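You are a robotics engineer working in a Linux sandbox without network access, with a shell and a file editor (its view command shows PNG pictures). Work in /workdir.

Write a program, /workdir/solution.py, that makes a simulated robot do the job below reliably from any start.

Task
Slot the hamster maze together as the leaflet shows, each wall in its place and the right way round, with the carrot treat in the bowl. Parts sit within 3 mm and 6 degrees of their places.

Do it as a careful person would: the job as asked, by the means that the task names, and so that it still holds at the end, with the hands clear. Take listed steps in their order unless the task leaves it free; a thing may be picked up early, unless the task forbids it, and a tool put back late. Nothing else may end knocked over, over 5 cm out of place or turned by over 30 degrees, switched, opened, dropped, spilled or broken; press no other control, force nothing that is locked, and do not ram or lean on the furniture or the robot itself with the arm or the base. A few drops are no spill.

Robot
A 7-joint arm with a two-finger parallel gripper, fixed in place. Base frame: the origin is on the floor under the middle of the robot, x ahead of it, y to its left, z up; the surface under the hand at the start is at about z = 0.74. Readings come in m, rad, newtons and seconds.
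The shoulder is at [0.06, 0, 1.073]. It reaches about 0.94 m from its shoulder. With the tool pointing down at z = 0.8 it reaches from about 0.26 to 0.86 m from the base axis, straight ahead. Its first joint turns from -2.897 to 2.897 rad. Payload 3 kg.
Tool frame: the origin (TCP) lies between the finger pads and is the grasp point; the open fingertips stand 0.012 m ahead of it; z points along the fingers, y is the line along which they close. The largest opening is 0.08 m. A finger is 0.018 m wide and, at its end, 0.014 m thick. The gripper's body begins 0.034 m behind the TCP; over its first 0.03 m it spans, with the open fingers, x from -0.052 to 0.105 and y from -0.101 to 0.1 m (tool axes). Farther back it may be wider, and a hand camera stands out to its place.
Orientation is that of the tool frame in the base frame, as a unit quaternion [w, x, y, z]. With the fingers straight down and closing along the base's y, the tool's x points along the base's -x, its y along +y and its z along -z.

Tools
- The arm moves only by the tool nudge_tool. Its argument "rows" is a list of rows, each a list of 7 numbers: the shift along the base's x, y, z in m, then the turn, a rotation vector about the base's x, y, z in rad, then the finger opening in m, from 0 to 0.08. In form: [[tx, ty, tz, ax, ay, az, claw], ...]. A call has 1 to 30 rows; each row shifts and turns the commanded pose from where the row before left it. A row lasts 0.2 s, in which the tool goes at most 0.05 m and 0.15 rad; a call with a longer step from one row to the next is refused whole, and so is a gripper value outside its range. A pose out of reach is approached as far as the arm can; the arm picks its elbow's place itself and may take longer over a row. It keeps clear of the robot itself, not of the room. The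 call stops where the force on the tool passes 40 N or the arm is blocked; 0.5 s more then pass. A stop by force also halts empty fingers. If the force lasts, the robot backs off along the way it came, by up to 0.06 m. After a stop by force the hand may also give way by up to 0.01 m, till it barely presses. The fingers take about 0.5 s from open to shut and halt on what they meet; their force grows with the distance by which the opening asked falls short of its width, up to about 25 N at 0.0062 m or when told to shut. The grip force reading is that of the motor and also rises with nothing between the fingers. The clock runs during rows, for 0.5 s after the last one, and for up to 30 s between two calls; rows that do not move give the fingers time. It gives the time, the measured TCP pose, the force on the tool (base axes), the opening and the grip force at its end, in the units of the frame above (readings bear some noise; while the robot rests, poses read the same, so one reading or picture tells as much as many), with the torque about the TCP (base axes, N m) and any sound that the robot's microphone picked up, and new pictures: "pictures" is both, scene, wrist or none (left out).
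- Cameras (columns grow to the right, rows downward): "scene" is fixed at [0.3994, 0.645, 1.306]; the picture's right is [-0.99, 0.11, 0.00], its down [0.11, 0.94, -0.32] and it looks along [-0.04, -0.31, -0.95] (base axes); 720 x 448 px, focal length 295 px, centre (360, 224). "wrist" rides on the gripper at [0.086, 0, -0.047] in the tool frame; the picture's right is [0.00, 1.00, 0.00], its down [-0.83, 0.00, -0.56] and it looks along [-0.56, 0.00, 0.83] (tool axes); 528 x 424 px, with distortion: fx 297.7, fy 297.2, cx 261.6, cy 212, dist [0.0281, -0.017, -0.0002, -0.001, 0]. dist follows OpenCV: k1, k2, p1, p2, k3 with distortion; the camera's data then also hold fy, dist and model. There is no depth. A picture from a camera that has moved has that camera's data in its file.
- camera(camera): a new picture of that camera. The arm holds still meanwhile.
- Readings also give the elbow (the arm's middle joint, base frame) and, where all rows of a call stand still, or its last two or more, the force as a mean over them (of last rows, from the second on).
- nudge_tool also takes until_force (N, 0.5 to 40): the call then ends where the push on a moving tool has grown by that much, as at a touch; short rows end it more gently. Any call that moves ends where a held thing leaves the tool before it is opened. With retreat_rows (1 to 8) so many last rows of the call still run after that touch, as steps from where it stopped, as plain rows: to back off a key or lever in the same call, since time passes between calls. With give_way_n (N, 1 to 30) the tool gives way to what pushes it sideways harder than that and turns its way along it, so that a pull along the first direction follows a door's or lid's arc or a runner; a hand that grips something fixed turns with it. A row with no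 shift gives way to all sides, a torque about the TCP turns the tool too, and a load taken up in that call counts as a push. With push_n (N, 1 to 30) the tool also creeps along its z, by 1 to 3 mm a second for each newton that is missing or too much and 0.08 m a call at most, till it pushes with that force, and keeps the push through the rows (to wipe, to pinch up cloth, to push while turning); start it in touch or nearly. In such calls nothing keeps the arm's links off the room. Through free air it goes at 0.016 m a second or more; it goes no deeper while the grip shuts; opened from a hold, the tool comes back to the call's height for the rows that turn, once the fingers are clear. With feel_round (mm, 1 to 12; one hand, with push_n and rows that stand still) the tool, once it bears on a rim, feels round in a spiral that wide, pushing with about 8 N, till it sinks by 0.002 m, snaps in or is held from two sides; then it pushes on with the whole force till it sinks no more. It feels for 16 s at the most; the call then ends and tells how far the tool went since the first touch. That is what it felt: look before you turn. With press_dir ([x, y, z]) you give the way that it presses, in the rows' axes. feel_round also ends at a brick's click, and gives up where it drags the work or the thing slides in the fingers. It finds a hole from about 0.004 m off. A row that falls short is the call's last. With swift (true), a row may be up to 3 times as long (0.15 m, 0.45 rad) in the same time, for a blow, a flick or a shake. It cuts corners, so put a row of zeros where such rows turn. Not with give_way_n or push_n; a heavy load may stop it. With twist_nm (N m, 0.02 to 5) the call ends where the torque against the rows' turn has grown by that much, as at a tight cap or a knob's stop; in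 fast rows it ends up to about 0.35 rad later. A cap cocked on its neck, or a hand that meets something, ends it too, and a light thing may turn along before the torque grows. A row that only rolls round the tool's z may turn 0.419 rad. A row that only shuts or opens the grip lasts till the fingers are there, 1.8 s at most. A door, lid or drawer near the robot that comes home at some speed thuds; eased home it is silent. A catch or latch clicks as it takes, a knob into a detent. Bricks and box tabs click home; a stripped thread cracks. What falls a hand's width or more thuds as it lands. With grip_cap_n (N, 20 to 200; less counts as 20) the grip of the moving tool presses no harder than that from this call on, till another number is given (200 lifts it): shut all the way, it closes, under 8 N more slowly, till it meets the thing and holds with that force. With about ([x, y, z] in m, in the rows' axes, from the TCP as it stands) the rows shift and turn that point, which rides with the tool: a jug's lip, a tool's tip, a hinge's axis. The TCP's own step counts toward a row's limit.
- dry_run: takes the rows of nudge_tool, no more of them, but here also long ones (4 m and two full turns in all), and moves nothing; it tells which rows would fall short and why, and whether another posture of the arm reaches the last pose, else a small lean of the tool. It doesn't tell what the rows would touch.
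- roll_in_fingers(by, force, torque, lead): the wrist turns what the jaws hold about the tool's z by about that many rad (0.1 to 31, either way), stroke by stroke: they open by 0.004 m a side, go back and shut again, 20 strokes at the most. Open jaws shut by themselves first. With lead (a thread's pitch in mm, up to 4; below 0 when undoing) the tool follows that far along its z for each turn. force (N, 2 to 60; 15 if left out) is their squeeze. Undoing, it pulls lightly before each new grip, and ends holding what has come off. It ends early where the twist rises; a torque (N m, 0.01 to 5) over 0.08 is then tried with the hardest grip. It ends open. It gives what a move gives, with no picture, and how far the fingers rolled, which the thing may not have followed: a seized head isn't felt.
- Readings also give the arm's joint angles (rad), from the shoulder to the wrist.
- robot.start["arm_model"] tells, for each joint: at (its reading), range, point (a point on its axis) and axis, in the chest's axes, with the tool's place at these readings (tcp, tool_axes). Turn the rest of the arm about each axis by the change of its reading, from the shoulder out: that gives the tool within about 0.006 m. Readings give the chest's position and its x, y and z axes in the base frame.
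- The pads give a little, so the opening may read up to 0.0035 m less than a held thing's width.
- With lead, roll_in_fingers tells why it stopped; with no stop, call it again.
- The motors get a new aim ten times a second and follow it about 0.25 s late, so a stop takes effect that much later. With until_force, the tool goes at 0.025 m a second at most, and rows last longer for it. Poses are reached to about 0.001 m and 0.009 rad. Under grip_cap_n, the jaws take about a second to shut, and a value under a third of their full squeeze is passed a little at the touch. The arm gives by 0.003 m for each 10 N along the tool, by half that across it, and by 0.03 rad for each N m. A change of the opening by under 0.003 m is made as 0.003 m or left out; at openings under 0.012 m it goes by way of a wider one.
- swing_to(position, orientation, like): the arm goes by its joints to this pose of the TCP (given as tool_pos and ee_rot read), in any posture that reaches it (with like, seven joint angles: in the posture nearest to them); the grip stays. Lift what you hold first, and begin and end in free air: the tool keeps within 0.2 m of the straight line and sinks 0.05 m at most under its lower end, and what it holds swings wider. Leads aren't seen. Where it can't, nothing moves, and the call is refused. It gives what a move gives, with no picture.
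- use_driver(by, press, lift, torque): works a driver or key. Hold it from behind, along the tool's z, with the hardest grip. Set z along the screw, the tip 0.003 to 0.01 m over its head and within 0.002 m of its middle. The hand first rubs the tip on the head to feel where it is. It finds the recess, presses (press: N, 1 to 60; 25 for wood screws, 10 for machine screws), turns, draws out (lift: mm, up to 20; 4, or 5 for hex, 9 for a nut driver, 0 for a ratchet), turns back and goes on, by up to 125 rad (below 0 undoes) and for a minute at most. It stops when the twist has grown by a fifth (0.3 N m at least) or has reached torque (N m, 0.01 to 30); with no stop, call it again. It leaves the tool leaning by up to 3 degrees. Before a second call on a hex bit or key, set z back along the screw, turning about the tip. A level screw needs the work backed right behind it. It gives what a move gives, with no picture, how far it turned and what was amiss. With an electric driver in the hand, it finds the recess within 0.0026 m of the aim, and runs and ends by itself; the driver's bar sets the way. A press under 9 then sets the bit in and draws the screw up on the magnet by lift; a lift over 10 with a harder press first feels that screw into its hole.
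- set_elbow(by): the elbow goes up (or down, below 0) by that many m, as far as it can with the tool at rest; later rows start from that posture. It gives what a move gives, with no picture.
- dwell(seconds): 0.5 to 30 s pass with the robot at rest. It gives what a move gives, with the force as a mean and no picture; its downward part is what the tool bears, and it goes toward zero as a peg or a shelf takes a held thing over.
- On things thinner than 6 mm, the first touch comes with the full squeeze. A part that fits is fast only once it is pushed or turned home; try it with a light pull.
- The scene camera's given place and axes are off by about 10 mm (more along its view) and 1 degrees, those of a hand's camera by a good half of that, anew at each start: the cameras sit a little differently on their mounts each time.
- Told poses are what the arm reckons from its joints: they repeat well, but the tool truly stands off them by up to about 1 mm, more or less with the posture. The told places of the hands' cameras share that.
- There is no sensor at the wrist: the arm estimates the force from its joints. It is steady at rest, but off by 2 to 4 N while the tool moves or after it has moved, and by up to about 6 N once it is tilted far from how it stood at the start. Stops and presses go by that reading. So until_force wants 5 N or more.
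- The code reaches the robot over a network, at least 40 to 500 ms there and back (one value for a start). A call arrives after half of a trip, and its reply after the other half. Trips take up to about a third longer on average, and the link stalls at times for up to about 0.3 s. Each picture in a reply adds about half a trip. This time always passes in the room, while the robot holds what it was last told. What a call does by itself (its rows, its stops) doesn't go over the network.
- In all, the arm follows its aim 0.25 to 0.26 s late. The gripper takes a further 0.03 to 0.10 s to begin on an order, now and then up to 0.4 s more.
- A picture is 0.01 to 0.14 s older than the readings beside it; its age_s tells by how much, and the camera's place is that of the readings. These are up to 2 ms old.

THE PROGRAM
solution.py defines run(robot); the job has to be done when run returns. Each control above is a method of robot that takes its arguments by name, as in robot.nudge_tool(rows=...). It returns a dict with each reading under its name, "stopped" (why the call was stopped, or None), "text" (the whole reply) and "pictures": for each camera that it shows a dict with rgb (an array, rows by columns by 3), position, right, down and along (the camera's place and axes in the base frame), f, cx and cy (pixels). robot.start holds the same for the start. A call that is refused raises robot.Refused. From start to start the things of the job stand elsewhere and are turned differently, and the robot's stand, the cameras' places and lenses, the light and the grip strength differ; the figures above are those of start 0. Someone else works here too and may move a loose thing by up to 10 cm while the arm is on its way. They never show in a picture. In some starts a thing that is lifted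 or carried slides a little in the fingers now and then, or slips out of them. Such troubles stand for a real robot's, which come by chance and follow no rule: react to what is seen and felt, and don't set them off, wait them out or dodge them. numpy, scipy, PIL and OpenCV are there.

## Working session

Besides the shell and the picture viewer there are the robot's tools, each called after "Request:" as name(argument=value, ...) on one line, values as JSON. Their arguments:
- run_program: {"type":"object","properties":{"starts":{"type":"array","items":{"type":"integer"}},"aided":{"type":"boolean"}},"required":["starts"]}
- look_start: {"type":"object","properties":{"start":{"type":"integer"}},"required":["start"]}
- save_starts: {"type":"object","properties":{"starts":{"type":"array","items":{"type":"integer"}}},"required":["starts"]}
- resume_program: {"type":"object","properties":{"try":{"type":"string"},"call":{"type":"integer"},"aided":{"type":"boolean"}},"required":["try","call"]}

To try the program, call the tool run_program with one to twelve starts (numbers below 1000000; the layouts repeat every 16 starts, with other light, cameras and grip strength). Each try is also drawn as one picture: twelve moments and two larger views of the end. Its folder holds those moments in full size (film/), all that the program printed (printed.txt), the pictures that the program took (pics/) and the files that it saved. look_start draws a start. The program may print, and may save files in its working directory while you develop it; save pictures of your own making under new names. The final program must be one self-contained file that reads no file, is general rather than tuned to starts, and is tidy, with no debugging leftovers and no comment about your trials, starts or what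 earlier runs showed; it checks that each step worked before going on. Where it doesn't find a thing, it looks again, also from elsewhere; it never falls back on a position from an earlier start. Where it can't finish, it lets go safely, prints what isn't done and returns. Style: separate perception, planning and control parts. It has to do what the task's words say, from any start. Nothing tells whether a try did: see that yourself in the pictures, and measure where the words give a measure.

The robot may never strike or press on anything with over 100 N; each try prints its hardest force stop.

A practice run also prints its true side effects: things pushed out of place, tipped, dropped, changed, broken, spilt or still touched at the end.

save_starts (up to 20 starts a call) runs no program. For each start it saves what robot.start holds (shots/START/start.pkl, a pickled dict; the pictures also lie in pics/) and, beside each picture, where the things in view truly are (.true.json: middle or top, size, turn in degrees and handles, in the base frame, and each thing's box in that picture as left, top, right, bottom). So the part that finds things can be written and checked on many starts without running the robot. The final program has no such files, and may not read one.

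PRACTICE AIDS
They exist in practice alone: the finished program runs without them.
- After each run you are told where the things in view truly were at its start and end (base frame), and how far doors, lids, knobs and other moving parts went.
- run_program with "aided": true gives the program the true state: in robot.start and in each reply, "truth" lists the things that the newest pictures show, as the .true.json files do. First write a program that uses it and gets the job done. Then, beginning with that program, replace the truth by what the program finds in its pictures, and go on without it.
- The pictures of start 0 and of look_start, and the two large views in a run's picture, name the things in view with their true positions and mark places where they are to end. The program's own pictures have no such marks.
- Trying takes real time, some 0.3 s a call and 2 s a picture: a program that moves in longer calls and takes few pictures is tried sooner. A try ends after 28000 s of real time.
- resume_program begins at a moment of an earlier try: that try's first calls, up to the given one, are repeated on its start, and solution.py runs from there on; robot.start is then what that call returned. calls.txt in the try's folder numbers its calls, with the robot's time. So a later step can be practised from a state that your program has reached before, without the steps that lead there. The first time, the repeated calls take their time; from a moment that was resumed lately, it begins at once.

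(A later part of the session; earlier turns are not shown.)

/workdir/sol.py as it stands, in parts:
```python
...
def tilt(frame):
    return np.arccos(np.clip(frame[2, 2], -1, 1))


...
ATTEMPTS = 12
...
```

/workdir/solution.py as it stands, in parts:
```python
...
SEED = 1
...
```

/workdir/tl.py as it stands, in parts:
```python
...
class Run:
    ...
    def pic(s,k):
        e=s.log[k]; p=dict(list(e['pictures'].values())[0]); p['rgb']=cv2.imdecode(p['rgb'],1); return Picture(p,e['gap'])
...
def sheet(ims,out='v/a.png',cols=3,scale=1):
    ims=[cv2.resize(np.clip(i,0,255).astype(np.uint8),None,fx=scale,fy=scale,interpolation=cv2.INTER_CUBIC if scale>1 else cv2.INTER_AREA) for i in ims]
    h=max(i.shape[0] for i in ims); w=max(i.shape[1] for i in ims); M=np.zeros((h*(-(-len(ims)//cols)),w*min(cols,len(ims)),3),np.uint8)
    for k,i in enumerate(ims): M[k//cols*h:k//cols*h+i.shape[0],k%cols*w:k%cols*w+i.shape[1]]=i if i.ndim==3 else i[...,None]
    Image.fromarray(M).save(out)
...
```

Request:
run_program(starts=[0,1,2,3,4,5,9,10,11,12,13,14], aided=true)

```text
start 0: the program ran to its end; ended at 803 s after 383 calls; force stops 0; side effects: none; picture: runs/055_start0/film.png
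truly, at the start (base frame, m): green long wall middle [0.317, 0.566, 0.79], turned -45.0 degrees; yellow long wall middle [0.388, 0.637, 0.79], turned -45.0 degrees; blue long wall middle [0.282, 0.531, 0.79], turned -45.0 degrees; brown long wall middle [0.353, 0.602, 0.79], turned -45.0 degrees; brown cross wall middle [0.698, 0.193, 0.784], turned -45.0 degrees; red cross wall middle [0.762, 0.129, 0.784], turned -45.0 degrees; white cross wall middle [0.666, 0.225, 0.784], turned -45.0 degrees; pink cross wall middle [0.73, 0.161, 0.784], turned -45.0 degrees; brown cross wall middle [0.793, 0.098, 0.784], turned -45.0 degrees; green marker post middle [0.192, 0.522, 0.809], turned -45.0 degrees; red marker post middle [0.235, 0.479, 0.809], turned -45.0 degrees; treat bowl middle [0.281, 0.344, 0.762], turned 171.0 degrees; carrot treat middle [0.507, 0.158, 0.756], turned -131.0 degrees; hamster maze work board middle [0.5, 0.349, 0.752], turned -45.0 degrees; maze floor middle [0.524, 0.344, 0.757], turned -45.0 degrees
truly, at the end (base frame, m): green long wall middle [0.469, 0.289, 0.794], turned -45.0 degrees; yellow long wall middle [0.512, 0.331, 0.794], turned -45.0 degrees; blue long wall middle [0.554, 0.374, 0.794], turned -45.0 degrees; brown long wall middle [0.596, 0.416, 0.794], turned -45.0 degrees; brown cross wall middle [0.698, 0.193, 0.784], turned -45.0 degrees; red cross wall middle [0.74, 0.155, 0.783], turned -45.0 degrees; white cross wall middle [0.533, 0.352, 0.8], turned -45.0 degrees; pink cross wall middle [0.729, 0.162, 0.784], turned -45.0 degrees; brown cross wall middle [0.793, 0.098, 0.784], turned -45.0 degrees; green marker post middle [0.192, 0.522, 0.809], turned -45.0 degrees; red marker post middle [0.235, 0.479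, 0.809], turned -45.0 degrees; treat bowl middle [0.554, 0.246, 0.766], turned 157.0 degrees; carrot treat middle [0.553, 0.247, 0.765], turned -135.0 degrees; maze floor middle [0.524, 0.344, 0.757], turned -45.0 degrees; hamster maze work board middle [0.5, 0.349, 0.752], turned -45.0 degrees; leaflet middle [0.764, 0.547, 0.873], turned -47.0 degrees
#126 green long wall: LET GO at [-211.6  -18.3  142.6]
#179 green long wall: it slipped out of the fingers
#228 yellow long wall: it slid in the fingers
#283 white cross wall: LET GO at [187.5  12.3 145.2]
#363 red cross wall: LET GO at [313.7  19.  174.7]
#380 red cross wall: the red cross wall was not found
#383 Not in place: red cross wall, brown cross wall, brown cross wall, pink cross wall, red post, green post.
calls [29, 25, 21, 18, 104, 50, 84, 28] pics 128 real 1425

start 1: the program ran to its end; ended at 730 s after 422 calls; force stops 0; side effects: none; picture: runs/055_start1/film.png
truly, at the start (base frame, m): green long wall middle [0.388, 0.637, 0.79], turned -45.0 degrees; yellow long wall middle [0.459, 0.708, 0.79], turned -45.0 degrees; blue long wall middle [0.353, 0.602, 0.79], turned -45.0 degrees; brown long wall middle [0.424, 0.672, 0.79], turned -45.0 degrees; brown cross wall middle [0.769, 0.264, 0.784], turned -45.0 degrees; red cross wall middle [0.832, 0.2, 0.784], turned -45.0 degrees; white cross wall middle [0.737, 0.296, 0.784], turned -45.0 degrees; pink cross wall middle [0.8, 0.232, 0.784], turned -45.0 degrees; brown cross wall middle [0.864, 0.168, 0.784], turned -45.0 degrees; green marker post middle [0.263, 0.593, 0.809], turned -45.0 degrees; red marker post middle [0.305, 0.55, 0.809], turned -45.0 degrees; treat bowl middle [0.296, 0.435, 0.753], turned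 35.0 degrees; carrot treat middle [0.61, 0.161, 0.756], turned 6.0 degrees; maze floor middle [0.595, 0.415, 0.757], turned -45.0 degrees; hamster maze work board middle [0.571, 0.419, 0.752], turned -45.0 degrees
truly, at the end (base frame, m): green long wall middle [0.539, 0.359, 0.794], turned -45.0 degrees; yellow long wall middle [0.582, 0.401, 0.794], turned -45.0 degrees; blue long wall middle [0.624, 0.444, 0.794], turned -45.0 degrees; brown long wall middle [0.667, 0.486, 0.794], turned -45.0 degrees; brown cross wall middle [0.518, 0.507, 0.8], turned -45.0 degrees; red cross wall middle [0.56, 0.465, 0.8], turned -45.0 degrees; white cross wall middle [0.602, 0.423, 0.8], turned -45.0 degrees; pink cross wall middle [0.646, 0.381, 0.8], turned -45.0 degrees; brown cross wall middle [0.688, 0.338, 0.8], turned -45.0 degrees; green marker post middle [0.263, 0.593, 0.809], turned -45.0 degrees; red marker post middle [0.306, 0.55, 0.809], turned -45.0 degrees; treat bowl middle [0.624, 0.316, 0.766], turned 19.0 degrees; carrot treat middle [0.624, 0.316, 0.765], turned 46.0 degrees; maze floor middle [0.595, 0.415, 0.757], turned -45.0 degrees; hamster maze work board middle [0.571, 0.419, 0.752], turned -45.0 degrees; leaflet middle [0.793, 0.677, 0.873], turned -38.0 degrees
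#92 blue long wall: LET GO at [-180.1  -19.4  181.7]
#161 brown long wall: LET GO at [-296.4   60.8  185.6]
#255 white cross wall: LET GO at [184.1   9.5 100.6]
#314 brown cross wall: LET GO at [230.7  12.1 103.7]
#333 brown cross wall: it slid in the fingers
#422 The maze is complete.
calls [29, 25, 73, 41, 22, 27, 42, 21, 72, 21, 23] pics 141 real 1002

start 2: the program ran to its end; ended at 1081 s after 485 calls; force stops 0; side effects: none; picture: runs/055_start2/film.png
truly, at the start (base frame, m): green long wall middle [0.575, 0.176, 0.79], turned -90.0 degrees; yellow long wall middle [0.675, 0.176, 0.79], turned -90.0 degrees; blue long wall middle [0.525, 0.176, 0.79], turned -90.0 degrees; brown long wall middle [0.625, 0.176, 0.79], turned -90.0 degrees; brown cross wall middle [0.58, -0.357, 0.784], turned -90.0 degrees; red cross wall middle [0.58, -0.447, 0.784], turned -90.0 degrees; white cross wall middle [0.58, -0.312, 0.784], turned -90.0 degrees; pink cross wall middle [0.58, -0.402, 0.784], turned -90.0 degrees; brown cross wall middle [0.58, -0.492, 0.784], turned -90.0 degrees; green marker post middle [0.455, 0.233, 0.809], turned -90.0 degrees; red marker post middle [0.455, 0.173, 0.809], turned -90.0 degrees; treat bowl middle [0.369, 0.029, 0.753], turned -140.0 degrees; carrot treat middle [0.403, -0.283, 0.756], turned -6.0 degrees; maze floor middle [0.564, -0.127, 0.757], turned -90.0 degrees; hamster maze work board middle [0.55, -0.107, 0.752], turned -90.0 degrees
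truly, at the end (base frame, m): green long wall middle [0.485, -0.126, 0.794], turned -90.0 degrees; yellow long wall middle [0.545, -0.127, 0.794], turned -90.0 degrees; blue long wall middle [0.605, -0.127, 0.794], turned -90.0 degrees; brown long wall middle [0.665, -0.127, 0.794], turned 90.0 degrees; brown cross wall middle [0.58, -0.358, 0.784], turned -90.0 degrees; red cross wall middle [0.575, -0.067, 0.8], turned -90.0 degrees; white cross wall middle [0.575, -0.127, 0.8], turned -90.0 degrees; pink cross wall middle [0.58, -0.402, 0.784], turned -90.0 degrees; brown cross wall middle [0.577, -0.346, 0.783], turned -90.0 degrees; green marker post middle [0.455, 0.233, 0.809], turned -90.0 degrees; red marker post middle [0.455, 0.173, 0.809], turned -90.0 degrees; treat bowl middle [0.515, -0.217, 0.766], turned -139.0 degrees; carrot treat middle [0.515, -0.22, 0.765], turned 17.0 degrees; maze floor middle [0.564, -0.127, 0.757], turned -90.0 degrees; hamster maze work board middle [0.55, -0.107, 0.752], turned -90.0 degrees; leaflet middle [0.888, -0.159, 0.873], turned -100.0 degrees
#119 brown long wall: LET GO at [-303.9   58.3  135.8]
#226 yellow long wall: LET GO at [-304.4  111.9  120.6]
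#366 brown cross wall: LET GO at [209.8  12.9 174.5]
#378 brown cross wall: the brown cross wall can't be reached
#388 brown cross wall: the brown cross wall can't be reached
#398 brown cross wall: the brown cross wall can't be reached
#409 brown cross wall: the brown cross wall can't be reached
#419 brown cross wall: the brown cross wall can't be reached
#429 brown cross wall: the brown cross wall can't be reached
#440 brown cross wall: the brown cross wall can't be reached
#450 brown cross wall: the brown cross wall can't be reached
#461 brown cross wall: the brown cross wall can't be reached
#471 brown cross wall: the brown cross wall can't be reached
#482 brown cross wall: the brown cross wall can't be reached
#485 Not in place: brown cross wall, brown cross wall, pink cross wall, red post, green post.
calls [29, 26, 32, 87, 20, 93, 26, 21, 127] pics 163 real 1677

start 3: the program ran to its end; ended at 1228 s after 491 calls; force stops 1, the hardest at 40 N; side effects: none; picture: runs/055_start3/film.png
truly, at the start (base frame, m): green long wall middle [0.388, 0.566, 0.79], turned -45.0 degrees; yellow long wall middle [0.459, 0.637, 0.79], turned -45.0 degrees; blue long wall middle [0.353, 0.531, 0.79], turned -45.0 degrees; brown long wall middle [0.424, 0.602, 0.79], turned -45.0 degrees; brown cross wall middle [0.769, 0.193, 0.784], turned -45.0 degrees; red cross wall middle [0.832, 0.129, 0.784], turned -45.0 degrees; white cross wall middle [0.737, 0.225, 0.784], turned -45.0 degrees; pink cross wall middle [0.8, 0.161, 0.784], turned -45.0 degrees; brown cross wall middle [0.864, 0.098, 0.784], turned -45.0 degrees; green marker post middle [0.263, 0.522, 0.809], turned -45.0 degrees; red marker post middle [0.305, 0.479, 0.809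], turned -45.0 degrees; treat bowl middle [0.311, 0.359, 0.758], turned -20.0 degrees; carrot treat middle [0.624, 0.034, 0.747], turned -176.0 degrees
truly, at the end (base frame, m): green long wall middle [0.54, 0.29, 0.794], turned -45.0 degrees; yellow long wall middle [0.582, 0.332, 0.794], turned -45.0 degrees; blue long wall middle [0.625, 0.374, 0.794], turned -45.0 degrees; brown long wall middle [0.667, 0.416, 0.794], turned -45.0 degrees; brown cross wall middle [0.688, 0.268, 0.8], turned -45.0 degrees; red cross wall middle [0.561, 0.395, 0.8], turned -45.0 degrees; white cross wall middle [0.603, 0.353, 0.8], turned -45.0 degrees; pink cross wall middle [0.646, 0.31, 0.8], turned -45.0 degrees; brown cross wall middle [0.519, 0.437, 0.8], turned -45.0 degrees; green marker post middle [0.263, 0.522, 0.809], turned -45.0 degrees; red marker post middle [0.306, 0.479, 0.809], turned -45.0 degrees; treat bowl middle [0.624, 0.246, 0.766], turned 7.0 degrees; carrot treat middle [0.623, 0.246, 0.765], turned 135.0 degrees; maze floor middle [0.595, 0.344, 0.757], turned -45.0 degrees; hamster maze work board middle [0.571, 0.348, 0.752], turned -45.0 degrees; leaflet middle [0.786, 0.563, 0.873], turned -45.0 degrees
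#113 brown long wall: it slipped out of the fingers
#154 green long wall: LET GO at [-302.3   10.6  116.4]
#170 green long wall: the green long wall stood in the way of a finger
#275 brown cross wall: LET GO at [-37.4 -32.2 175.3]
#349 brown cross wall: LET GO at [227.6  12.  139.4]
#457 pink cross wall: LET GO at [275.2  19.9 136.7]
#491 The maze is complete.
calls [29, 26, 28, 39, 55, 20, 25, 21, 74, 108, 42] pics 166 real 2171

start 4: the program ran to its end; ended at 1501 s after 711 calls; force stops 1, the hardest at 40 N; side effects: none; picture: runs/055_start4/film.png
truly, at the start (base frame, m): green long wall middle [0.459, 0.496, 0.79], turned -45.0 degrees; yellow long wall middle [0.53, 0.566, 0.79], turned -45.0 degrees; blue long wall middle [0.424, 0.46, 0.79], turned -45.0 degrees; brown long wall middle [0.494, 0.531, 0.79], turned -45.0 degrees; brown cross wall middle [0.839, 0.122, 0.784], turned -45.0 degrees; red cross wall middle [0.903, 0.059, 0.784], turned -45.0 degrees; white cross wall middle [0.808, 0.154, 0.784], turned -45.0 degrees; pink cross wall middle [0.871, 0.091, 0.784], turned -45.0 degrees; brown cross wall middle [0.935, 0.027, 0.784], turned -45.0 degrees; green marker post middle [0.334, 0.451, 0.809], turned -45.0 degrees; red marker post middle [0.376, 0.409, 0.809], turned -45.0 degrees; treat bowl middle [0.453, 0.305, 0.762], turned -140.0 degrees; carrot treat middle [0.733, 0.112, 0.756], turned -51.0 degrees; maze floor middle [0.665, 0.274, 0.757], turned -45.0 degrees; hamster maze work board middle [0.641, 0.278, 0.752], turned -45.0 degrees
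truly, at the end (base frame, m): green long wall middle [0.598, 0.236, 0.794], turned -40.0 degrees; yellow long wall middle [0.637, 0.282, 0.794], turned -40.0 degrees; blue long wall middle [0.676, 0.328, 0.794], turned -40.0 degrees; brown long wall middle [0.714, 0.374, 0.794], turned 140.0 degrees; brown cross wall middle [0.565, 0.382, 0.8], turned -40.0 degrees; red cross wall middle [0.611, 0.343, 0.8], turned -40.0 degrees; white cross wall middle [0.657, 0.305, 0.8], turned -40.0 degrees; pink cross wall middle [0.702, 0.266, 0.8], turned -40.0 degrees; brown cross wall middle [0.748, 0.228, 0.8], turned -40.0 degrees; green marker post middle [0.334, 0.451, 0.809], turned -45.0 degrees; red marker post middle [0.376, 0.409, 0.809], turned -45.0 degrees; treat bowl middle [0.686, 0.2, 0.766], turned -72.0 degrees; carrot treat middle [0.687, 0.199, 0.765], turned -41.0 degrees; maze floor middle [0.649, 0.296, 0.757], turned -40.0 degrees; hamster maze work board middle [0.641, 0.278, 0.752], turned -45.0 degrees; leaflet middle [0.888, 0.497, 0.873], turned -40.0 degrees
#114 blue long wall: LET GO at [-245.6  -30.7  182.5]
#182 brown long wall: LET GO at [-293.    62.5  183.8]
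#196 brown long wall: the brown long wall can't be reached
#279 green long wall: LET GO at [-298.7    8.4  124.7]
#350 green long wall: it slid in the fingers
#497 brown cross wall: it slipped out of the fingers
#563 brown cross wall: LET GO at [172.9  16.1 184.4]
#643 pink cross wall: it slid in the fingers
#711 The maze is complete.
calls [52, 24, 73, 98, 128, 23, 25, 44, 38, 106, 76] pics 229 real 2417

start 5: the program ran to its end; ended at 980 s after 445 calls; force stops 0; side effects: none; picture: runs/055_start5/film.png
truly, at the start (base frame, m): green long wall middle [0.424, 0.531, 0.79], turned -45.0 degrees; yellow long wall middle [0.494, 0.602, 0.79], turned -45.0 degrees; blue long wall middle [0.388, 0.496, 0.79], turned -45.0 degrees; brown long wall middle [0.459, 0.566, 0.79], turned -45.0 degrees; brown cross wall middle [0.804, 0.158, 0.784], turned -45.0 degrees; red cross wall middle [0.868, 0.094, 0.784], turned -45.0 degrees; white cross wall middle [0.772, 0.189, 0.784], turned -45.0 degrees; pink cross wall middle [0.836, 0.126, 0.784], turned -45.0 degrees; brown cross wall middle [0.899, 0.062, 0.784], turned -45.0 degrees; green marker post middle [0.298, 0.486, 0.809], turned -45.0 degrees; red marker post middle [0.341, 0.444, 0.809], turned -45.0 degrees; treat bowl middle [0.326, 0.337, 0.757], turned 36.0 degrees
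truly, at the end (base frame, m): green long wall middle [0.574, 0.253, 0.794], turned -45.0 degrees; yellow long wall middle [0.617, 0.296, 0.794], turned -45.0 degrees; blue long wall middle [0.659, 0.338, 0.794], turned -45.0 degrees; brown long wall middle [0.702, 0.38, 0.794], turned -45.0 degrees; brown cross wall middle [0.804, 0.158, 0.784], turned -45.0 degrees; red cross wall middle [0.596, 0.359, 0.8], turned -45.0 degrees; white cross wall middle [0.638, 0.317, 0.8], turned -45.0 degrees; pink cross wall middle [0.836, 0.126, 0.784], turned -45.0 degrees; brown cross wall middle [0.925, 0.14, 0.765], turned 40.0 degrees; green marker post middle [0.298, 0.487, 0.809], turned -45.0 degrees; red marker post middle [0.341, 0.444, 0.809], turned -45.0 degrees; treat bowl middle [0.659, 0.21, 0.766], turned 80.0 degrees; carrot treat middle [0.659, 0.211, 0.765], turned -136.0 degrees; maze floor middle [0.63, 0.309, 0.757], turned -45.0 degrees; hamster maze work board middle [0.606, 0.313, 0.752], turned -45.0 degrees; leaflet middle [0.867, 0.498, 0.873], turned -51.0 degrees
#91 blue long wall: LET GO at [-21.1  23.3 180.8]
#165 brown long wall: LET GO at [-156.6   78.7  181. ]
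#322 brown cross wall: LET GO at [366.5 -45.9 130.1]
#338 brown cross wall: the brown cross wall is not in the fingers
#359 brown cross wall: the brown cross wall can't be reached
#369 brown cross wall: the brown cross wall can't be reached
#379 brown cross wall: the brown cross wall can't be reached
#390 brown cross wall: the brown cross wall can't be reached
#400 brown cross wall: the brown cross wall can't be reached
#411 brown cross wall: the brown cross wall can't be reached
#421 brown cross wall: the brown cross wall can't be reached
#431 brown cross wall: the brown cross wall can't be reached
#441 brown cross wall: the brown cross wall can't be reached
#445 Not in place: brown cross wall, brown cross wall, pink cross wall, red post, green post.
calls [30, 25, 77, 71, 21, 20, 26, 20, 131] pics 153 real 1548

start 9: the program ran to its end; ended at 1310 s after 529 calls; force stops 0; side effects: none; picture: runs/055_start9/film.png
truly, at the start (base frame, m): green long wall middle [0.317, 0.566, 0.79], turned -45.0 degrees; yellow long wall middle [0.388, 0.637, 0.79], turned -45.0 degrees; blue long wall middle [0.282, 0.531, 0.79], turned -45.0 degrees; brown long wall middle [0.353, 0.602, 0.79], turned -45.0 degrees; brown cross wall middle [0.698, 0.193, 0.784], turned -45.0 degrees; red cross wall middle [0.762, 0.129, 0.784], turned -45.0 degrees; white cross wall middle [0.666, 0.225, 0.784], turned -45.0 degrees; pink cross wall middle [0.73, 0.161, 0.784], turned -45.0 degrees; brown cross wall middle [0.793, 0.098, 0.784], turned -45.0 degrees; green marker post middle [0.192, 0.522, 0.809], turned -45.0 degrees; red marker post middle [0.235, 0.479, 0.809], turned -45.0 degrees; treat bowl middle [0.286, 0.403, 0.762], turned -91.0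 degrees; carrot treat middle [0.572, 0.018, 0.747], turned -101.0 degrees
truly, at the end (base frame, m): green long wall middle [0.469, 0.289, 0.794], turned -45.0 degrees; yellow long wall middle [0.422, 0.672, 0.755], turned -51.0 degrees; blue long wall middle [0.553, 0.374, 0.794], turned -45.0 degrees; brown long wall middle [0.596, 0.417, 0.794], turned -45.0 degrees; brown cross wall middle [0.697, 0.193, 0.784], turned -45.0 degrees; red cross wall middle [0.762, 0.129, 0.784], turned -45.0 degrees; white cross wall middle [0.666, 0.225, 0.784], turned -45.0 degrees; pink cross wall middle [0.73, 0.161, 0.784], turned -45.0 degrees; brown cross wall middle [0.793, 0.098, 0.784], turned -45.0 degrees; green marker post middle [0.192, 0.522, 0.809], turned -45.0 degrees; red marker post middle [0.235, 0.479, 0.809], turned -45.0 degrees; treat bowl middle [0.553, 0.246, 0.766], turned -91.0 degrees; carrot treat middle [0.553, 0.246, 0.765], turned 128.0 degrees; maze floor middle [0.524, 0.344, 0.757], turned -45.0 degrees; hamster maze work board middle [0.5, 0.349, 0.752], turned -45.0 degrees; leaflet middle [0.733, 0.601, 0.873], turned -33.0 degrees
#94 blue long wall: LET GO at [-241.4  -29.9  183.7]
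#188 brown long wall: LET GO at [-302.1   58.9  166.1]
#204 brown long wall: the brown long wall can't be reached
#265 brown long wall: the brown long wall can't be reached
#304 green long wall: LET GO at [-193.6  -18.6  141.9]
#398 yellow long wall: LET GO at [-302.7  113.2  163.9]
#414 yellow long wall: the yellow long wall can't be reached
#424 yellow long wall: the yellow long wall can't be reached
#435 yellow long wall: the yellow long wall can't be reached
#446 yellow long wall: the yellow long wall can't be reached
#458 yellow long wall: the yellow long wall can't be reached
#469 yellow long wall: the yellow long wall can't be reached
#480 yellow long wall: the yellow long wall can't be reached
#492 yellow long wall: the yellow long wall can't be reached
#504 yellow long wall: the yellow long wall can't be reached
#515 yellow long wall: the yellow long wall can't be reached
#525 yellow long wall: the yellow long wall can't be reached
#529 Not in place: yellow long wall, white cross wall, red cross wall, brown cross wall, brown cross wall, pink cross wall, red post, green post.
calls [29, 28, 99, 114, 96, 139] pics 178 real 2174

start 10: the program ran to its end; ended at 1023 s after 411 calls; force stops 0; side effects: none; picture: runs/055_start10/film.png
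truly, at the start (base frame, m): green long wall middle [0.353, 0.531, 0.79], turned -45.0 degrees; yellow long wall middle [0.424, 0.602, 0.79], turned -45.0 degrees; blue long wall middle [0.317, 0.496, 0.79], turned -45.0 degrees; brown long wall middle [0.388, 0.566, 0.79], turned -45.0 degrees; brown cross wall middle [0.733, 0.158, 0.784], turned -45.0 degrees; red cross wall middle [0.797, 0.094, 0.784], turned -45.0 degrees; white cross wall middle [0.701, 0.189, 0.784], turned -45.0 degrees; pink cross wall middle [0.765, 0.126, 0.784], turned -45.0 degrees; brown cross wall middle [0.829, 0.062, 0.784], turned -45.0 degrees; green marker post middle [0.228, 0.486, 0.809], turned -45.0 degrees; red marker post middle [0.27, 0.444, 0.809], turned -45.0 degrees; treat bowl middle [0.335, 0.339, 0.762], turned -148.0 degrees; carrot treat middle [0.53, 0.091, 0.756], turned -59.0 degrees; hamster maze work board middle [0.535, 0.313, 0.752], turned -45.0 degrees; maze floor middle [0.559, 0.309, 0.757], turned -45.0 degrees
truly, at the end (base frame, m): green long wall middle [0.503, 0.254, 0.794], turned -45.0 degrees; yellow long wall middle [0.546, 0.296, 0.794], turned -45.0 degrees; blue long wall middle [0.589, 0.338, 0.794], turned -45.0 degrees; brown long wall middle [0.631, 0.381, 0.794], turned -45.0 degrees; brown cross wall middle [0.733, 0.158, 0.784], turned -45.0 degrees; red cross wall middle [0.796, 0.093, 0.784], turned -45.0 degrees; white cross wall middle [0.568, 0.317, 0.8], turned -45.0 degrees; pink cross wall middle [0.765, 0.126, 0.784], turned -45.0 degrees; brown cross wall middle [0.828, 0.062, 0.784], turned -45.0 degrees; green marker post middle [0.228, 0.487, 0.809], turned -45.0 degrees; red marker post middle [0.27, 0.444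, 0.809], turned -45.0 degrees; treat bowl middle [0.589, 0.211, 0.766], turned -164.0 degrees; carrot treat middle [0.591, 0.211, 0.765], turned -45.0 degrees; maze floor middle [0.559, 0.309, 0.757], turned -45.0 degrees; hamster maze work board middle [0.535, 0.313, 0.752], turned -45.0 degrees; leaflet middle [0.793, 0.509, 0.873], turned -35.0 degrees
#99 blue long wall: LET GO at [-250.2  -39.1  182. ]
#147 brown long wall: LET GO at [-300.6   61.1  153.4]
#188 green long wall: LET GO at [-301.4   10.1  140.8]
#263 white cross wall: LET GO at [183.7  16.3 164.9]
#393 red cross wall: LET GO at [320.1  15.5 124.4]
#407 red cross wall: the red cross wall was not found
#411 Not in place: red cross wall, brown cross wall, brown cross wall, pink cross wall, red post, green post.
calls [38, 25, 52, 40, 52, 20, 134, 26] pics 139 real 1784

start 11: the program ran to its end; ended at 1227 s after 548 calls; force stops 0; side effects: none; picture: runs/055_start11/film.png
truly, at the start (base frame, m): green long wall middle [0.317, 0.566, 0.79], turned -45.0 degrees; yellow long wall middle [0.388, 0.637, 0.79], turned -45.0 degrees; blue long wall middle [0.282, 0.531, 0.79], turned -45.0 degrees; brown long wall middle [0.353, 0.602, 0.79], turned -45.0 degrees; brown cross wall middle [0.698, 0.193, 0.784], turned -45.0 degrees; red cross wall middle [0.762, 0.129, 0.784], turned -45.0 degrees; white cross wall middle [0.666, 0.225, 0.784], turned -45.0 degrees; pink cross wall middle [0.73, 0.161, 0.784], turned -45.0 degrees; brown cross wall middle [0.793, 0.098, 0.784], turned -45.0 degrees; green marker post middle [0.192, 0.522, 0.809], turned -45.0 degrees; red marker post middle [0.235, 0.479, 0.809], turned -45.0 degrees; treat bowl middle [0.256,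 0.433, 0.762], turned -34.0 degrees; carrot treat middle [0.477, 0.153, 0.756], turned -30.0 degrees
truly, at the end (base frame, m): green long wall middle [0.47, 0.29, 0.794], turned -45.0 degrees; yellow long wall middle [0.512, 0.332, 0.794], turned -45.0 degrees; blue long wall middle [0.555, 0.375, 0.794], turned -45.0 degrees; brown long wall middle [0.597, 0.417, 0.794], turned -45.0 degrees; brown cross wall middle [0.618, 0.268, 0.8], turned -45.0 degrees; red cross wall middle [0.49, 0.396, 0.8], turned -45.0 degrees; white cross wall middle [0.533, 0.353, 0.8], turned -45.0 degrees; pink cross wall middle [0.731, 0.161, 0.784], turned -45.0 degrees; brown cross wall middle [0.448, 0.438, 0.8], turned -45.0 degrees; green marker post middle [0.193, 0.522, 0.809], turned -45.0 degrees; red marker post middle [0.235, 0.479, 0.809], turned -45.0 degrees; treat bowl middle [0.554, 0.246, 0.766], turned -140.0 degrees; carrot treat middle [0.552, 0.248, 0.765], turned -46.0 degrees; maze floor middle [0.525, 0.345, 0.757], turned -45.0 degrees; hamster maze work board middle [0.501, 0.349, 0.752], turned -45.0 degrees; leaflet middle [0.768, 0.505, 0.873], turned -39.0 degrees
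#99 blue long wall: LET GO at [-262.2  -38.7  154.9]
#182 yellow long wall: LET GO at [-304.6  110.8  176.9]
#270 brown cross wall: LET GO at [360.1  16.2 167.1]
#375 brown cross wall: LET GO at [228.7   9.4 133.8]
#548 Not in place: brown cross wall, pink cross wall, red post, green post.
calls [35, 26, 48, 19, 20, 42, 26, 21, 105, 181] pics 178 real 2004

start 12: the program ran to its end; ended at 668 s after 282 calls; force stops 0; side effects: none; picture: runs/055_start12/film.png
truly, at the start (base frame, m): green long wall middle [0.353, 0.602, 0.79], turned -45.0 degrees; yellow long wall middle [0.424, 0.672, 0.79], turned -45.0 degrees; blue long wall middle [0.317, 0.566, 0.79], turned -45.0 degrees; brown long wall middle [0.388, 0.637, 0.79], turned -45.0 degrees; brown cross wall middle [0.733, 0.228, 0.784], turned -45.0 degrees; red cross wall middle [0.797, 0.165, 0.784], turned -45.0 degrees; white cross wall middle [0.701, 0.26, 0.784], turned -45.0 degrees; pink cross wall middle [0.765, 0.197, 0.784], turned -45.0 degrees; brown cross wall middle [0.829, 0.133, 0.784], turned -45.0 degrees; green marker post middle [0.228, 0.557, 0.809], turned -45.0 degrees; red marker post middle [0.27, 0.515, 0.809], turned -45.0 degrees; treat bowl middle [0.329, 0.421, 0.762], turned -71.0 degrees; carrot treat middle [0.537, 0.176, 0.756], turned 49.0 degrees; maze floor middle [0.559, 0.38, 0.757], turned -45.0 degrees
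truly, at the end (base frame, m): green long wall middle [0.352, 0.601, 0.79], turned -45.0 degrees; yellow long wall middle [0.424, 0.673, 0.79], turned -45.0 degrees; blue long wall middle [0.589, 0.408, 0.794], turned -45.0 degrees; brown long wall middle [0.37, 0.622, 0.794], turned 135.0 degrees; brown cross wall middle [0.733, 0.228, 0.784], turned -45.0 degrees; red cross wall middle [0.797, 0.165, 0.784], turned -45.0 degrees; white cross wall middle [0.701, 0.26, 0.784], turned -45.0 degrees; pink cross wall middle [0.765, 0.197, 0.784], turned -45.0 degrees; brown cross wall middle [0.829, 0.133, 0.784], turned -45.0 degrees; green marker post middle [0.228, 0.557, 0.809], turned -45.0 degrees; red marker post middle [0.27, 0.515, 0.809], turned -45.0 degrees; treat bowl middle [0.589, 0.281, 0.766], turned -72.0 degrees; carrot treat middle [0.587, 0.281, 0.765], turned 45.0 degrees; maze floor middle [0.56, 0.38, 0.757], turned -45.0 degrees; hamster maze work board middle [0.535, 0.384, 0.752], turned -45.0 degrees; leaflet middle [0.772, 0.631, 0.873], turned -48.0 degrees
#117 brown long wall: LET GO at [-300.5   59.2  142.6]
#243 brown long wall: it slipped out of the fingers
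#258 brown long wall: the brown long wall can't be reached
#268 brown long wall: the brown long wall can't be reached
#279 brown long wall: the brown long wall can't be reached
#282 Not in place: brown long wall, green long wall, yellow long wall, white cross wall, red cross wall, brown cross wall, brown cross wall, pink cross wall, red post, green post.
calls [27, 25, 32, 173] pics 98 real 1036

start 13: the program ran to its end; ended at 2059 s after 938 calls; force stops 3, the hardest at 40 N; side effects: none; picture: runs/055_start13/film.png
truly, at the start (base frame, m): green long wall middle [0.625, 0.226, 0.79], turned -90.0 degrees; yellow long wall middle [0.725, 0.226, 0.79], turned -90.0 degrees; blue long wall middle [0.575, 0.226, 0.79], turned -90.0 degrees; brown long wall middle [0.675, 0.226, 0.79], turned -90.0 degrees; brown cross wall middle [0.63, -0.307, 0.784], turned -90.0 degrees; red cross wall middle [0.63, -0.397, 0.784], turned -90.0 degrees; white cross wall middle [0.63, -0.262, 0.784], turned -90.0 degrees; pink cross wall middle [0.63, -0.352, 0.784], turned -90.0 degrees; brown cross wall middle [0.63, -0.442, 0.784], turned -90.0 degrees; green marker post middle [0.505, 0.283, 0.809], turned -90.0 degrees; red marker post middle [0.505, 0.223, 0.809], turned -90.0 degrees; treat bowl middle [0.482, 0.169, 0.762], turned -143.0 degrees; carrot treat middle [0.418, -0.195, 0.747], turned 121.0 degrees
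truly, at the end (base frame, m): green long wall middle [0.538, -0.078, 0.794], turned -90.0 degrees; yellow long wall middle [0.598, -0.077, 0.794], turned -90.0 degrees; blue long wall middle [0.658, -0.077, 0.794], turned -90.0 degrees; brown long wall middle [0.718, -0.076, 0.794], turned -90.0 degrees; brown cross wall middle [0.629, -0.197, 0.8], turned -90.0 degrees; red cross wall middle [0.627, -0.017, 0.8], turned -90.0 degrees; white cross wall middle [0.628, -0.077, 0.8], turned 90.0 degrees; pink cross wall middle [0.628, -0.137, 0.8], turned -90.0 degrees; brown cross wall middle [0.627, 0.043, 0.8], turned 90.0 degrees; green marker post middle [0.506, 0.282, 0.809], turned -90.0 degrees; red marker post middle [0.506, 0.222, 0.809], turned -90.0 degrees; treat bowl middle [0.568, -0.168, 0.766], turned -118.0 degrees; carrot treat middle [0.568, -0.168, 0.765], turned 163.0 degrees; maze floor middle [0.616, -0.077, 0.757], turned -90.0 degrees; hamster maze work board middle [0.602, -0.057, 0.752], turned -90.0 degrees; leaflet middle [0.923, -0.163, 0.873], turned -95.0 degrees
#93 blue long wall: LET GO at [-262.5  -38.1  173. ]
#137 brown long wall: LET GO at [-281.7   60.8  183.7]
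#179 green long wall: LET GO at [-305.7   10.8  136.7]
#201 green long wall: the green long wall is not in the fingers
#270 green long wall: it slid in the fingers
#301 green long wall: it slid in the fingers
#353 yellow long wall: LET GO at [-140.2   44.7  187.4]
#476 white cross wall: LET GO at [160.6   7.8 174.8]
#563 red cross wall: LET GO at [321.6  18.1 106.2]
#637 red cross wall: the red cross wall is not where it was put
#678 brown cross wall: LET GO at [-14.2  10.1 175.7]
#754 brown cross wall: LET GO at [231.8  10.7 157.9]
#851 pink cross wall: LET GO at [275.9  17.2 102.1]
#938 The maze is complete.
calls [30, 26, 47, 42, 174, 120, 91, 115, 76, 97, 95] pics 285 real 3001

start 14: the program ran to its end; ended at 1172 s after 439 calls; force stops 0; side effects: none; picture: runs/055_start14/film.png
truly, at the start (base frame, m): green long wall middle [0.388, 0.496, 0.79], turned -45.0 degrees; yellow long wall middle [0.459, 0.566, 0.79], turned -45.0 degrees; blue long wall middle [0.353, 0.46, 0.79], turned -45.0 degrees; brown long wall middle [0.424, 0.531, 0.79], turned -45.0 degrees; brown cross wall middle [0.769, 0.122, 0.784], turned -45.0 degrees; red cross wall middle [0.832, 0.059, 0.784], turned -45.0 degrees; white cross wall middle [0.737, 0.154, 0.784], turned -45.0 degrees; pink cross wall middle [0.8, 0.091, 0.784], turned -45.0 degrees; brown cross wall middle [0.864, 0.027, 0.784], turned -45.0 degrees; green marker post middle [0.263, 0.451, 0.809], turned -45.0 degrees; red marker post middle [0.305, 0.409, 0.809], turned -45.0 degrees; treat bowl middle [0.321, 0.338, 0.762], turned -21.0 degrees; carrot treat middle [0.518, 0.069, 0.747], turned 143.0 degrees; maze floor middle [0.595, 0.274, 0.757], turned -45.0 degrees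; hamster maze work board middle [0.571, 0.278, 0.752], turned -45.0 degrees
truly, at the end (base frame, m): green long wall middle [0.539, 0.218, 0.794], turned -45.0 degrees; yellow long wall middle [0.582, 0.261, 0.794], turned -45.0 degrees; blue long wall middle [0.624, 0.303, 0.794], turned -45.0 degrees; brown long wall middle [0.666, 0.345, 0.794], turned 135.0 degrees; brown cross wall middle [0.769, 0.122, 0.784], turned -45.0 degrees; red cross wall middle [0.832, 0.059, 0.784], turned -45.0 degrees; white cross wall middle [0.603, 0.281, 0.8], turned -45.0 degrees; pink cross wall middle [0.8, 0.091, 0.784], turned -45.0 degrees; brown cross wall middle [0.864, 0.027, 0.784], turned -45.0 degrees; green marker post middle [0.263, 0.451, 0.809], turned -45.0 degrees; red marker post middle [0.306, 0.409, 0.809], turned -45.0 degrees; treat bowl middle [0.624, 0.175, 0.766], turned 9.0 degrees; carrot treat middle [0.623, 0.175, 0.765], turned 135.0 degrees; maze floor middle [0.595, 0.274, 0.757], turned -45.0 degrees; hamster maze work board middle [0.571, 0.278, 0.752], turned -45.0 degrees; leaflet middle [0.837, 0.446, 0.873], turned -46.0 degrees
#109 brown long wall: LET GO at [-300.    59.2  118.9]
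#295 white cross wall: LET GO at [185.8  10.  135.5]
#337 red cross wall: LET GO at [323.1  12.1 135. ]
#422 red cross wall: the red cross wall is not where it was put
#436 red cross wall: the red cross wall was not found
#439 Not in place: red cross wall, brown cross wall, brown cross wall, pink cross wall, red post, green post.
calls [28, 26, 21, 134, 21, 28, 46, 110] pics 151 real 2104
```

```bash
cd /workdir
cat > sl.sh <<'E'
#!/bin/bash
# short log from a call number on: sl.sh try from [to]
awk -v a=$2 -v b=${3:-9999} '/^   #/{n=substr($1,2)+0} n>=a && n<=b' runs/$1/log.txt | grep -v "^   #\|measure\|sight\|rises\|overview" | sed 's/TRUE c/T/; s/ tilt.*//; s/  */ /g' | cut -c1-${W:-140}
E
chmod +x sl.sh; ./sl.sh 055_start0 360; echo; ./sl.sh 055_start10 390; echo; ./sl.sh 055_start14 335
```

```text
>> red cross wall: LET GO at [313.7 19. 174.7]
 search pic123 c[280.6 19.2 3.2] yaw -89.7 roll -12.9 pitch 0.8
 locate pic125 0.28 c[280.5 31.3 -3.6] yaw 89.9 roll -166.3 pitch -0.7
 locate pic127 0.27 c[285.5 19.3 -13.6] yaw -90.0 roll 172.3 pitch 0.3
>> red cross wall: the red cross wall was not found
>> Not in place: red cross wall, brown cross wall, brown cross wall, pink cross wall, red post, green post.

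>> red cross wall: LET GO at [320.1 15.5 124.4]
 in slot pic134 [320. 15.1 -16. ] 0.35
 search pic134 c[320.1 14.6 5.1] yaw -89.9 roll -18.8 pitch -0.1
 locate pic136 0.44 c[320.1 13.9 -5.8] yaw 89.9 roll -4.2 pitch 0.1
 locate pic138 0.44 c[314.5 14.5 4.4] yaw -90.1 roll 6.8 pitch -0.6
>> red cross wall: the red cross wall was not found
>> Not in place: red cross wall, brown cross wall, brown cross wall, pink cross wall, red post, green post.

>> red cross wall: LET GO at [323.1 12.1 135. ]
 search pic114 c[306.9 12.7 9.3] yaw 90.1 roll -55.0 pitch 0.0
 locate pic116 0.71 c[296.5 12.3 26.2] yaw 89.7 roll -40.6 pitch 0.3
 found pic116 c[296.5 12.3 26.2] yaw 89.7 roll -40.6 pitch 0.3 T[298.7 12.4 23.3] yaw 0
 shove c[296.5 12.3 26.2] yaw 89.7 roll -40.6 pitch 0.3 to c[296.7 48.3 26.2] yaw 89.7 roll -40.6 pitch 0.3 tool [ 299.1 -110.7 32.3] [-178.
 locate pic120 0.70 c[296.4 12.2 26.5] yaw -90.2 roll 40.7 pitch -0.2
 shove c[296.4 12.2 26.5] yaw -90.2 roll 40.7 pitch -0.2 to c[296.5 48.2 26.5] yaw -90.2 roll 40.7 pitch -0.2 tool [ 299. -110.8 32.5] [-178
 locate pic124 0.64 c[299.2 12.8 26.5] yaw -90.3 roll 36.7 pitch -0.2
 locate pic126 0.59 c[298.9 12.8 27.2] yaw -90.5 roll 37.3 pitch -0.6
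 shove c[298.9 12.8 27.2] yaw -90.5 roll 37.3 pitch -0.6 to c[299.2 48.8 27.2] yaw -90.5 roll 37.3 pitch -0.6 tool [ 301. -110.2 33.8] [-178
 locate pic130 0.61 c[300. 14.1 26.7] yaw -90.3 roll 35.4 pitch -0.1
 locate pic132 0.52 c[300. 14.1 26.6] yaw -90.4 roll 36.0 pitch -0.2
 shove c[300. 14.1 26.6] yaw -90.4 roll 36.0 pitch -0.2 to c[300.3 50.1 26.6] yaw -90.4 roll 36.0 pitch -0.2 tool [ 302.4 -109. 32.5] [-178.
 locate pic136 0.60 c[300.2 15.2 27.4] yaw -90.3 roll 34.7 pitch -0.3
 locate pic138 0.51 c[300.2 15.2 27.2] yaw -90.2 roll 34.9 pitch -0.2
 shove c[300.2 15.2 27.2] yaw -90.2 roll 34.9 pitch -0.2 to c[300.4 51.2 27.2] yaw -90.2 roll 34.9 pitch -0.2 tool [ 287.8 -107.7 50.7] [180
 locate pic142 0.24 c[298.1 3.2 33.9] yaw 89.7 roll -46.5 pitch -0.1
 locate pic144 0.23 c[292.5 16.9 29.2] yaw 89.9 roll -39.4 pitch 0.6
>> red cross wall: the red cross wall is not where it was put
 in slot pic146 [320. 16. -16.] 0.34
 search pic146 c[322.4 13.7 13.9] yaw -89.2 roll -6.7 pitch 1.9
 locate pic148 0.45 c[320. 15.7 21.8] yaw 90.0 roll 0.6 pitch -0.4
 locate pic150 0.44 c[320.1 15.6 22.4] yaw -90.0 roll -0.5 pitch 0.3
>> red cross wall: the red cross wall was not found
>> Not in place: red cross wall, brown cross wall, brown cross wall, pink cross wall, red post, green post.
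```

```bash
cd /workdir; python - <<'E'
from tl import *
ims=[]
for n,ks in (('055_start0',(122,123,124,125)),('055_start10',(133,134,135,136)),('055_start14',(145,146,147,148))):
    R=Run(n); ims+=[R.pic(k).rgb[:330,:440] for k in ks]
sheet(ims,cols=4,scale=.85)
E
grep -A14 "shove c\[296.5" runs/055_start14/log.txt | grep "#" | cut -c1-170 | head -5
```

```text
   #348 nudge t700 at[ 298.1 -110.8   71. ] off[-0.9 -0.2 -1.3] [ 0.1 -0.1  0.2] F[-0.9 -0.2  1. ] gap 0.0 q3 0.57 w-0.3,1.1 
   #349 nudge t701 at[ 299.6 -110.5   72.5] off[0.5 0.2 0.2] [ 0.1 -0.1  0. ] F[2.  1.4 0.8] gap 0.0 q3 0.57 w-0.3,1.1 
   #350 nudge t703 at[ 299.7 -110.4   36.8] off[  0.4 -41.7   4.5] [ 0.1 -0.   0.2] F[ 0.8 -0.4  0.2] gap 0.0 q3 0.54 w-0.3,1.0 TOUCH
   #351 nudge t705 at[ 299.5 -110.8   76.5] off[-0.2 -0.3 -0.3] [-0.   0.  -0.1] F[ 0.1 -0.4  0. ] gap 0.0 q3 0.57 w-0.3,1.1 
   #352 nudge t709 at[216.4 -68.7 300.4] off[ 0.2 -0.8 -0.2] [-0.1 -0.3  0.1] F[1.1 1.1 1.4] gap 0.0 q3 0.40 w0.0,1.5 
```

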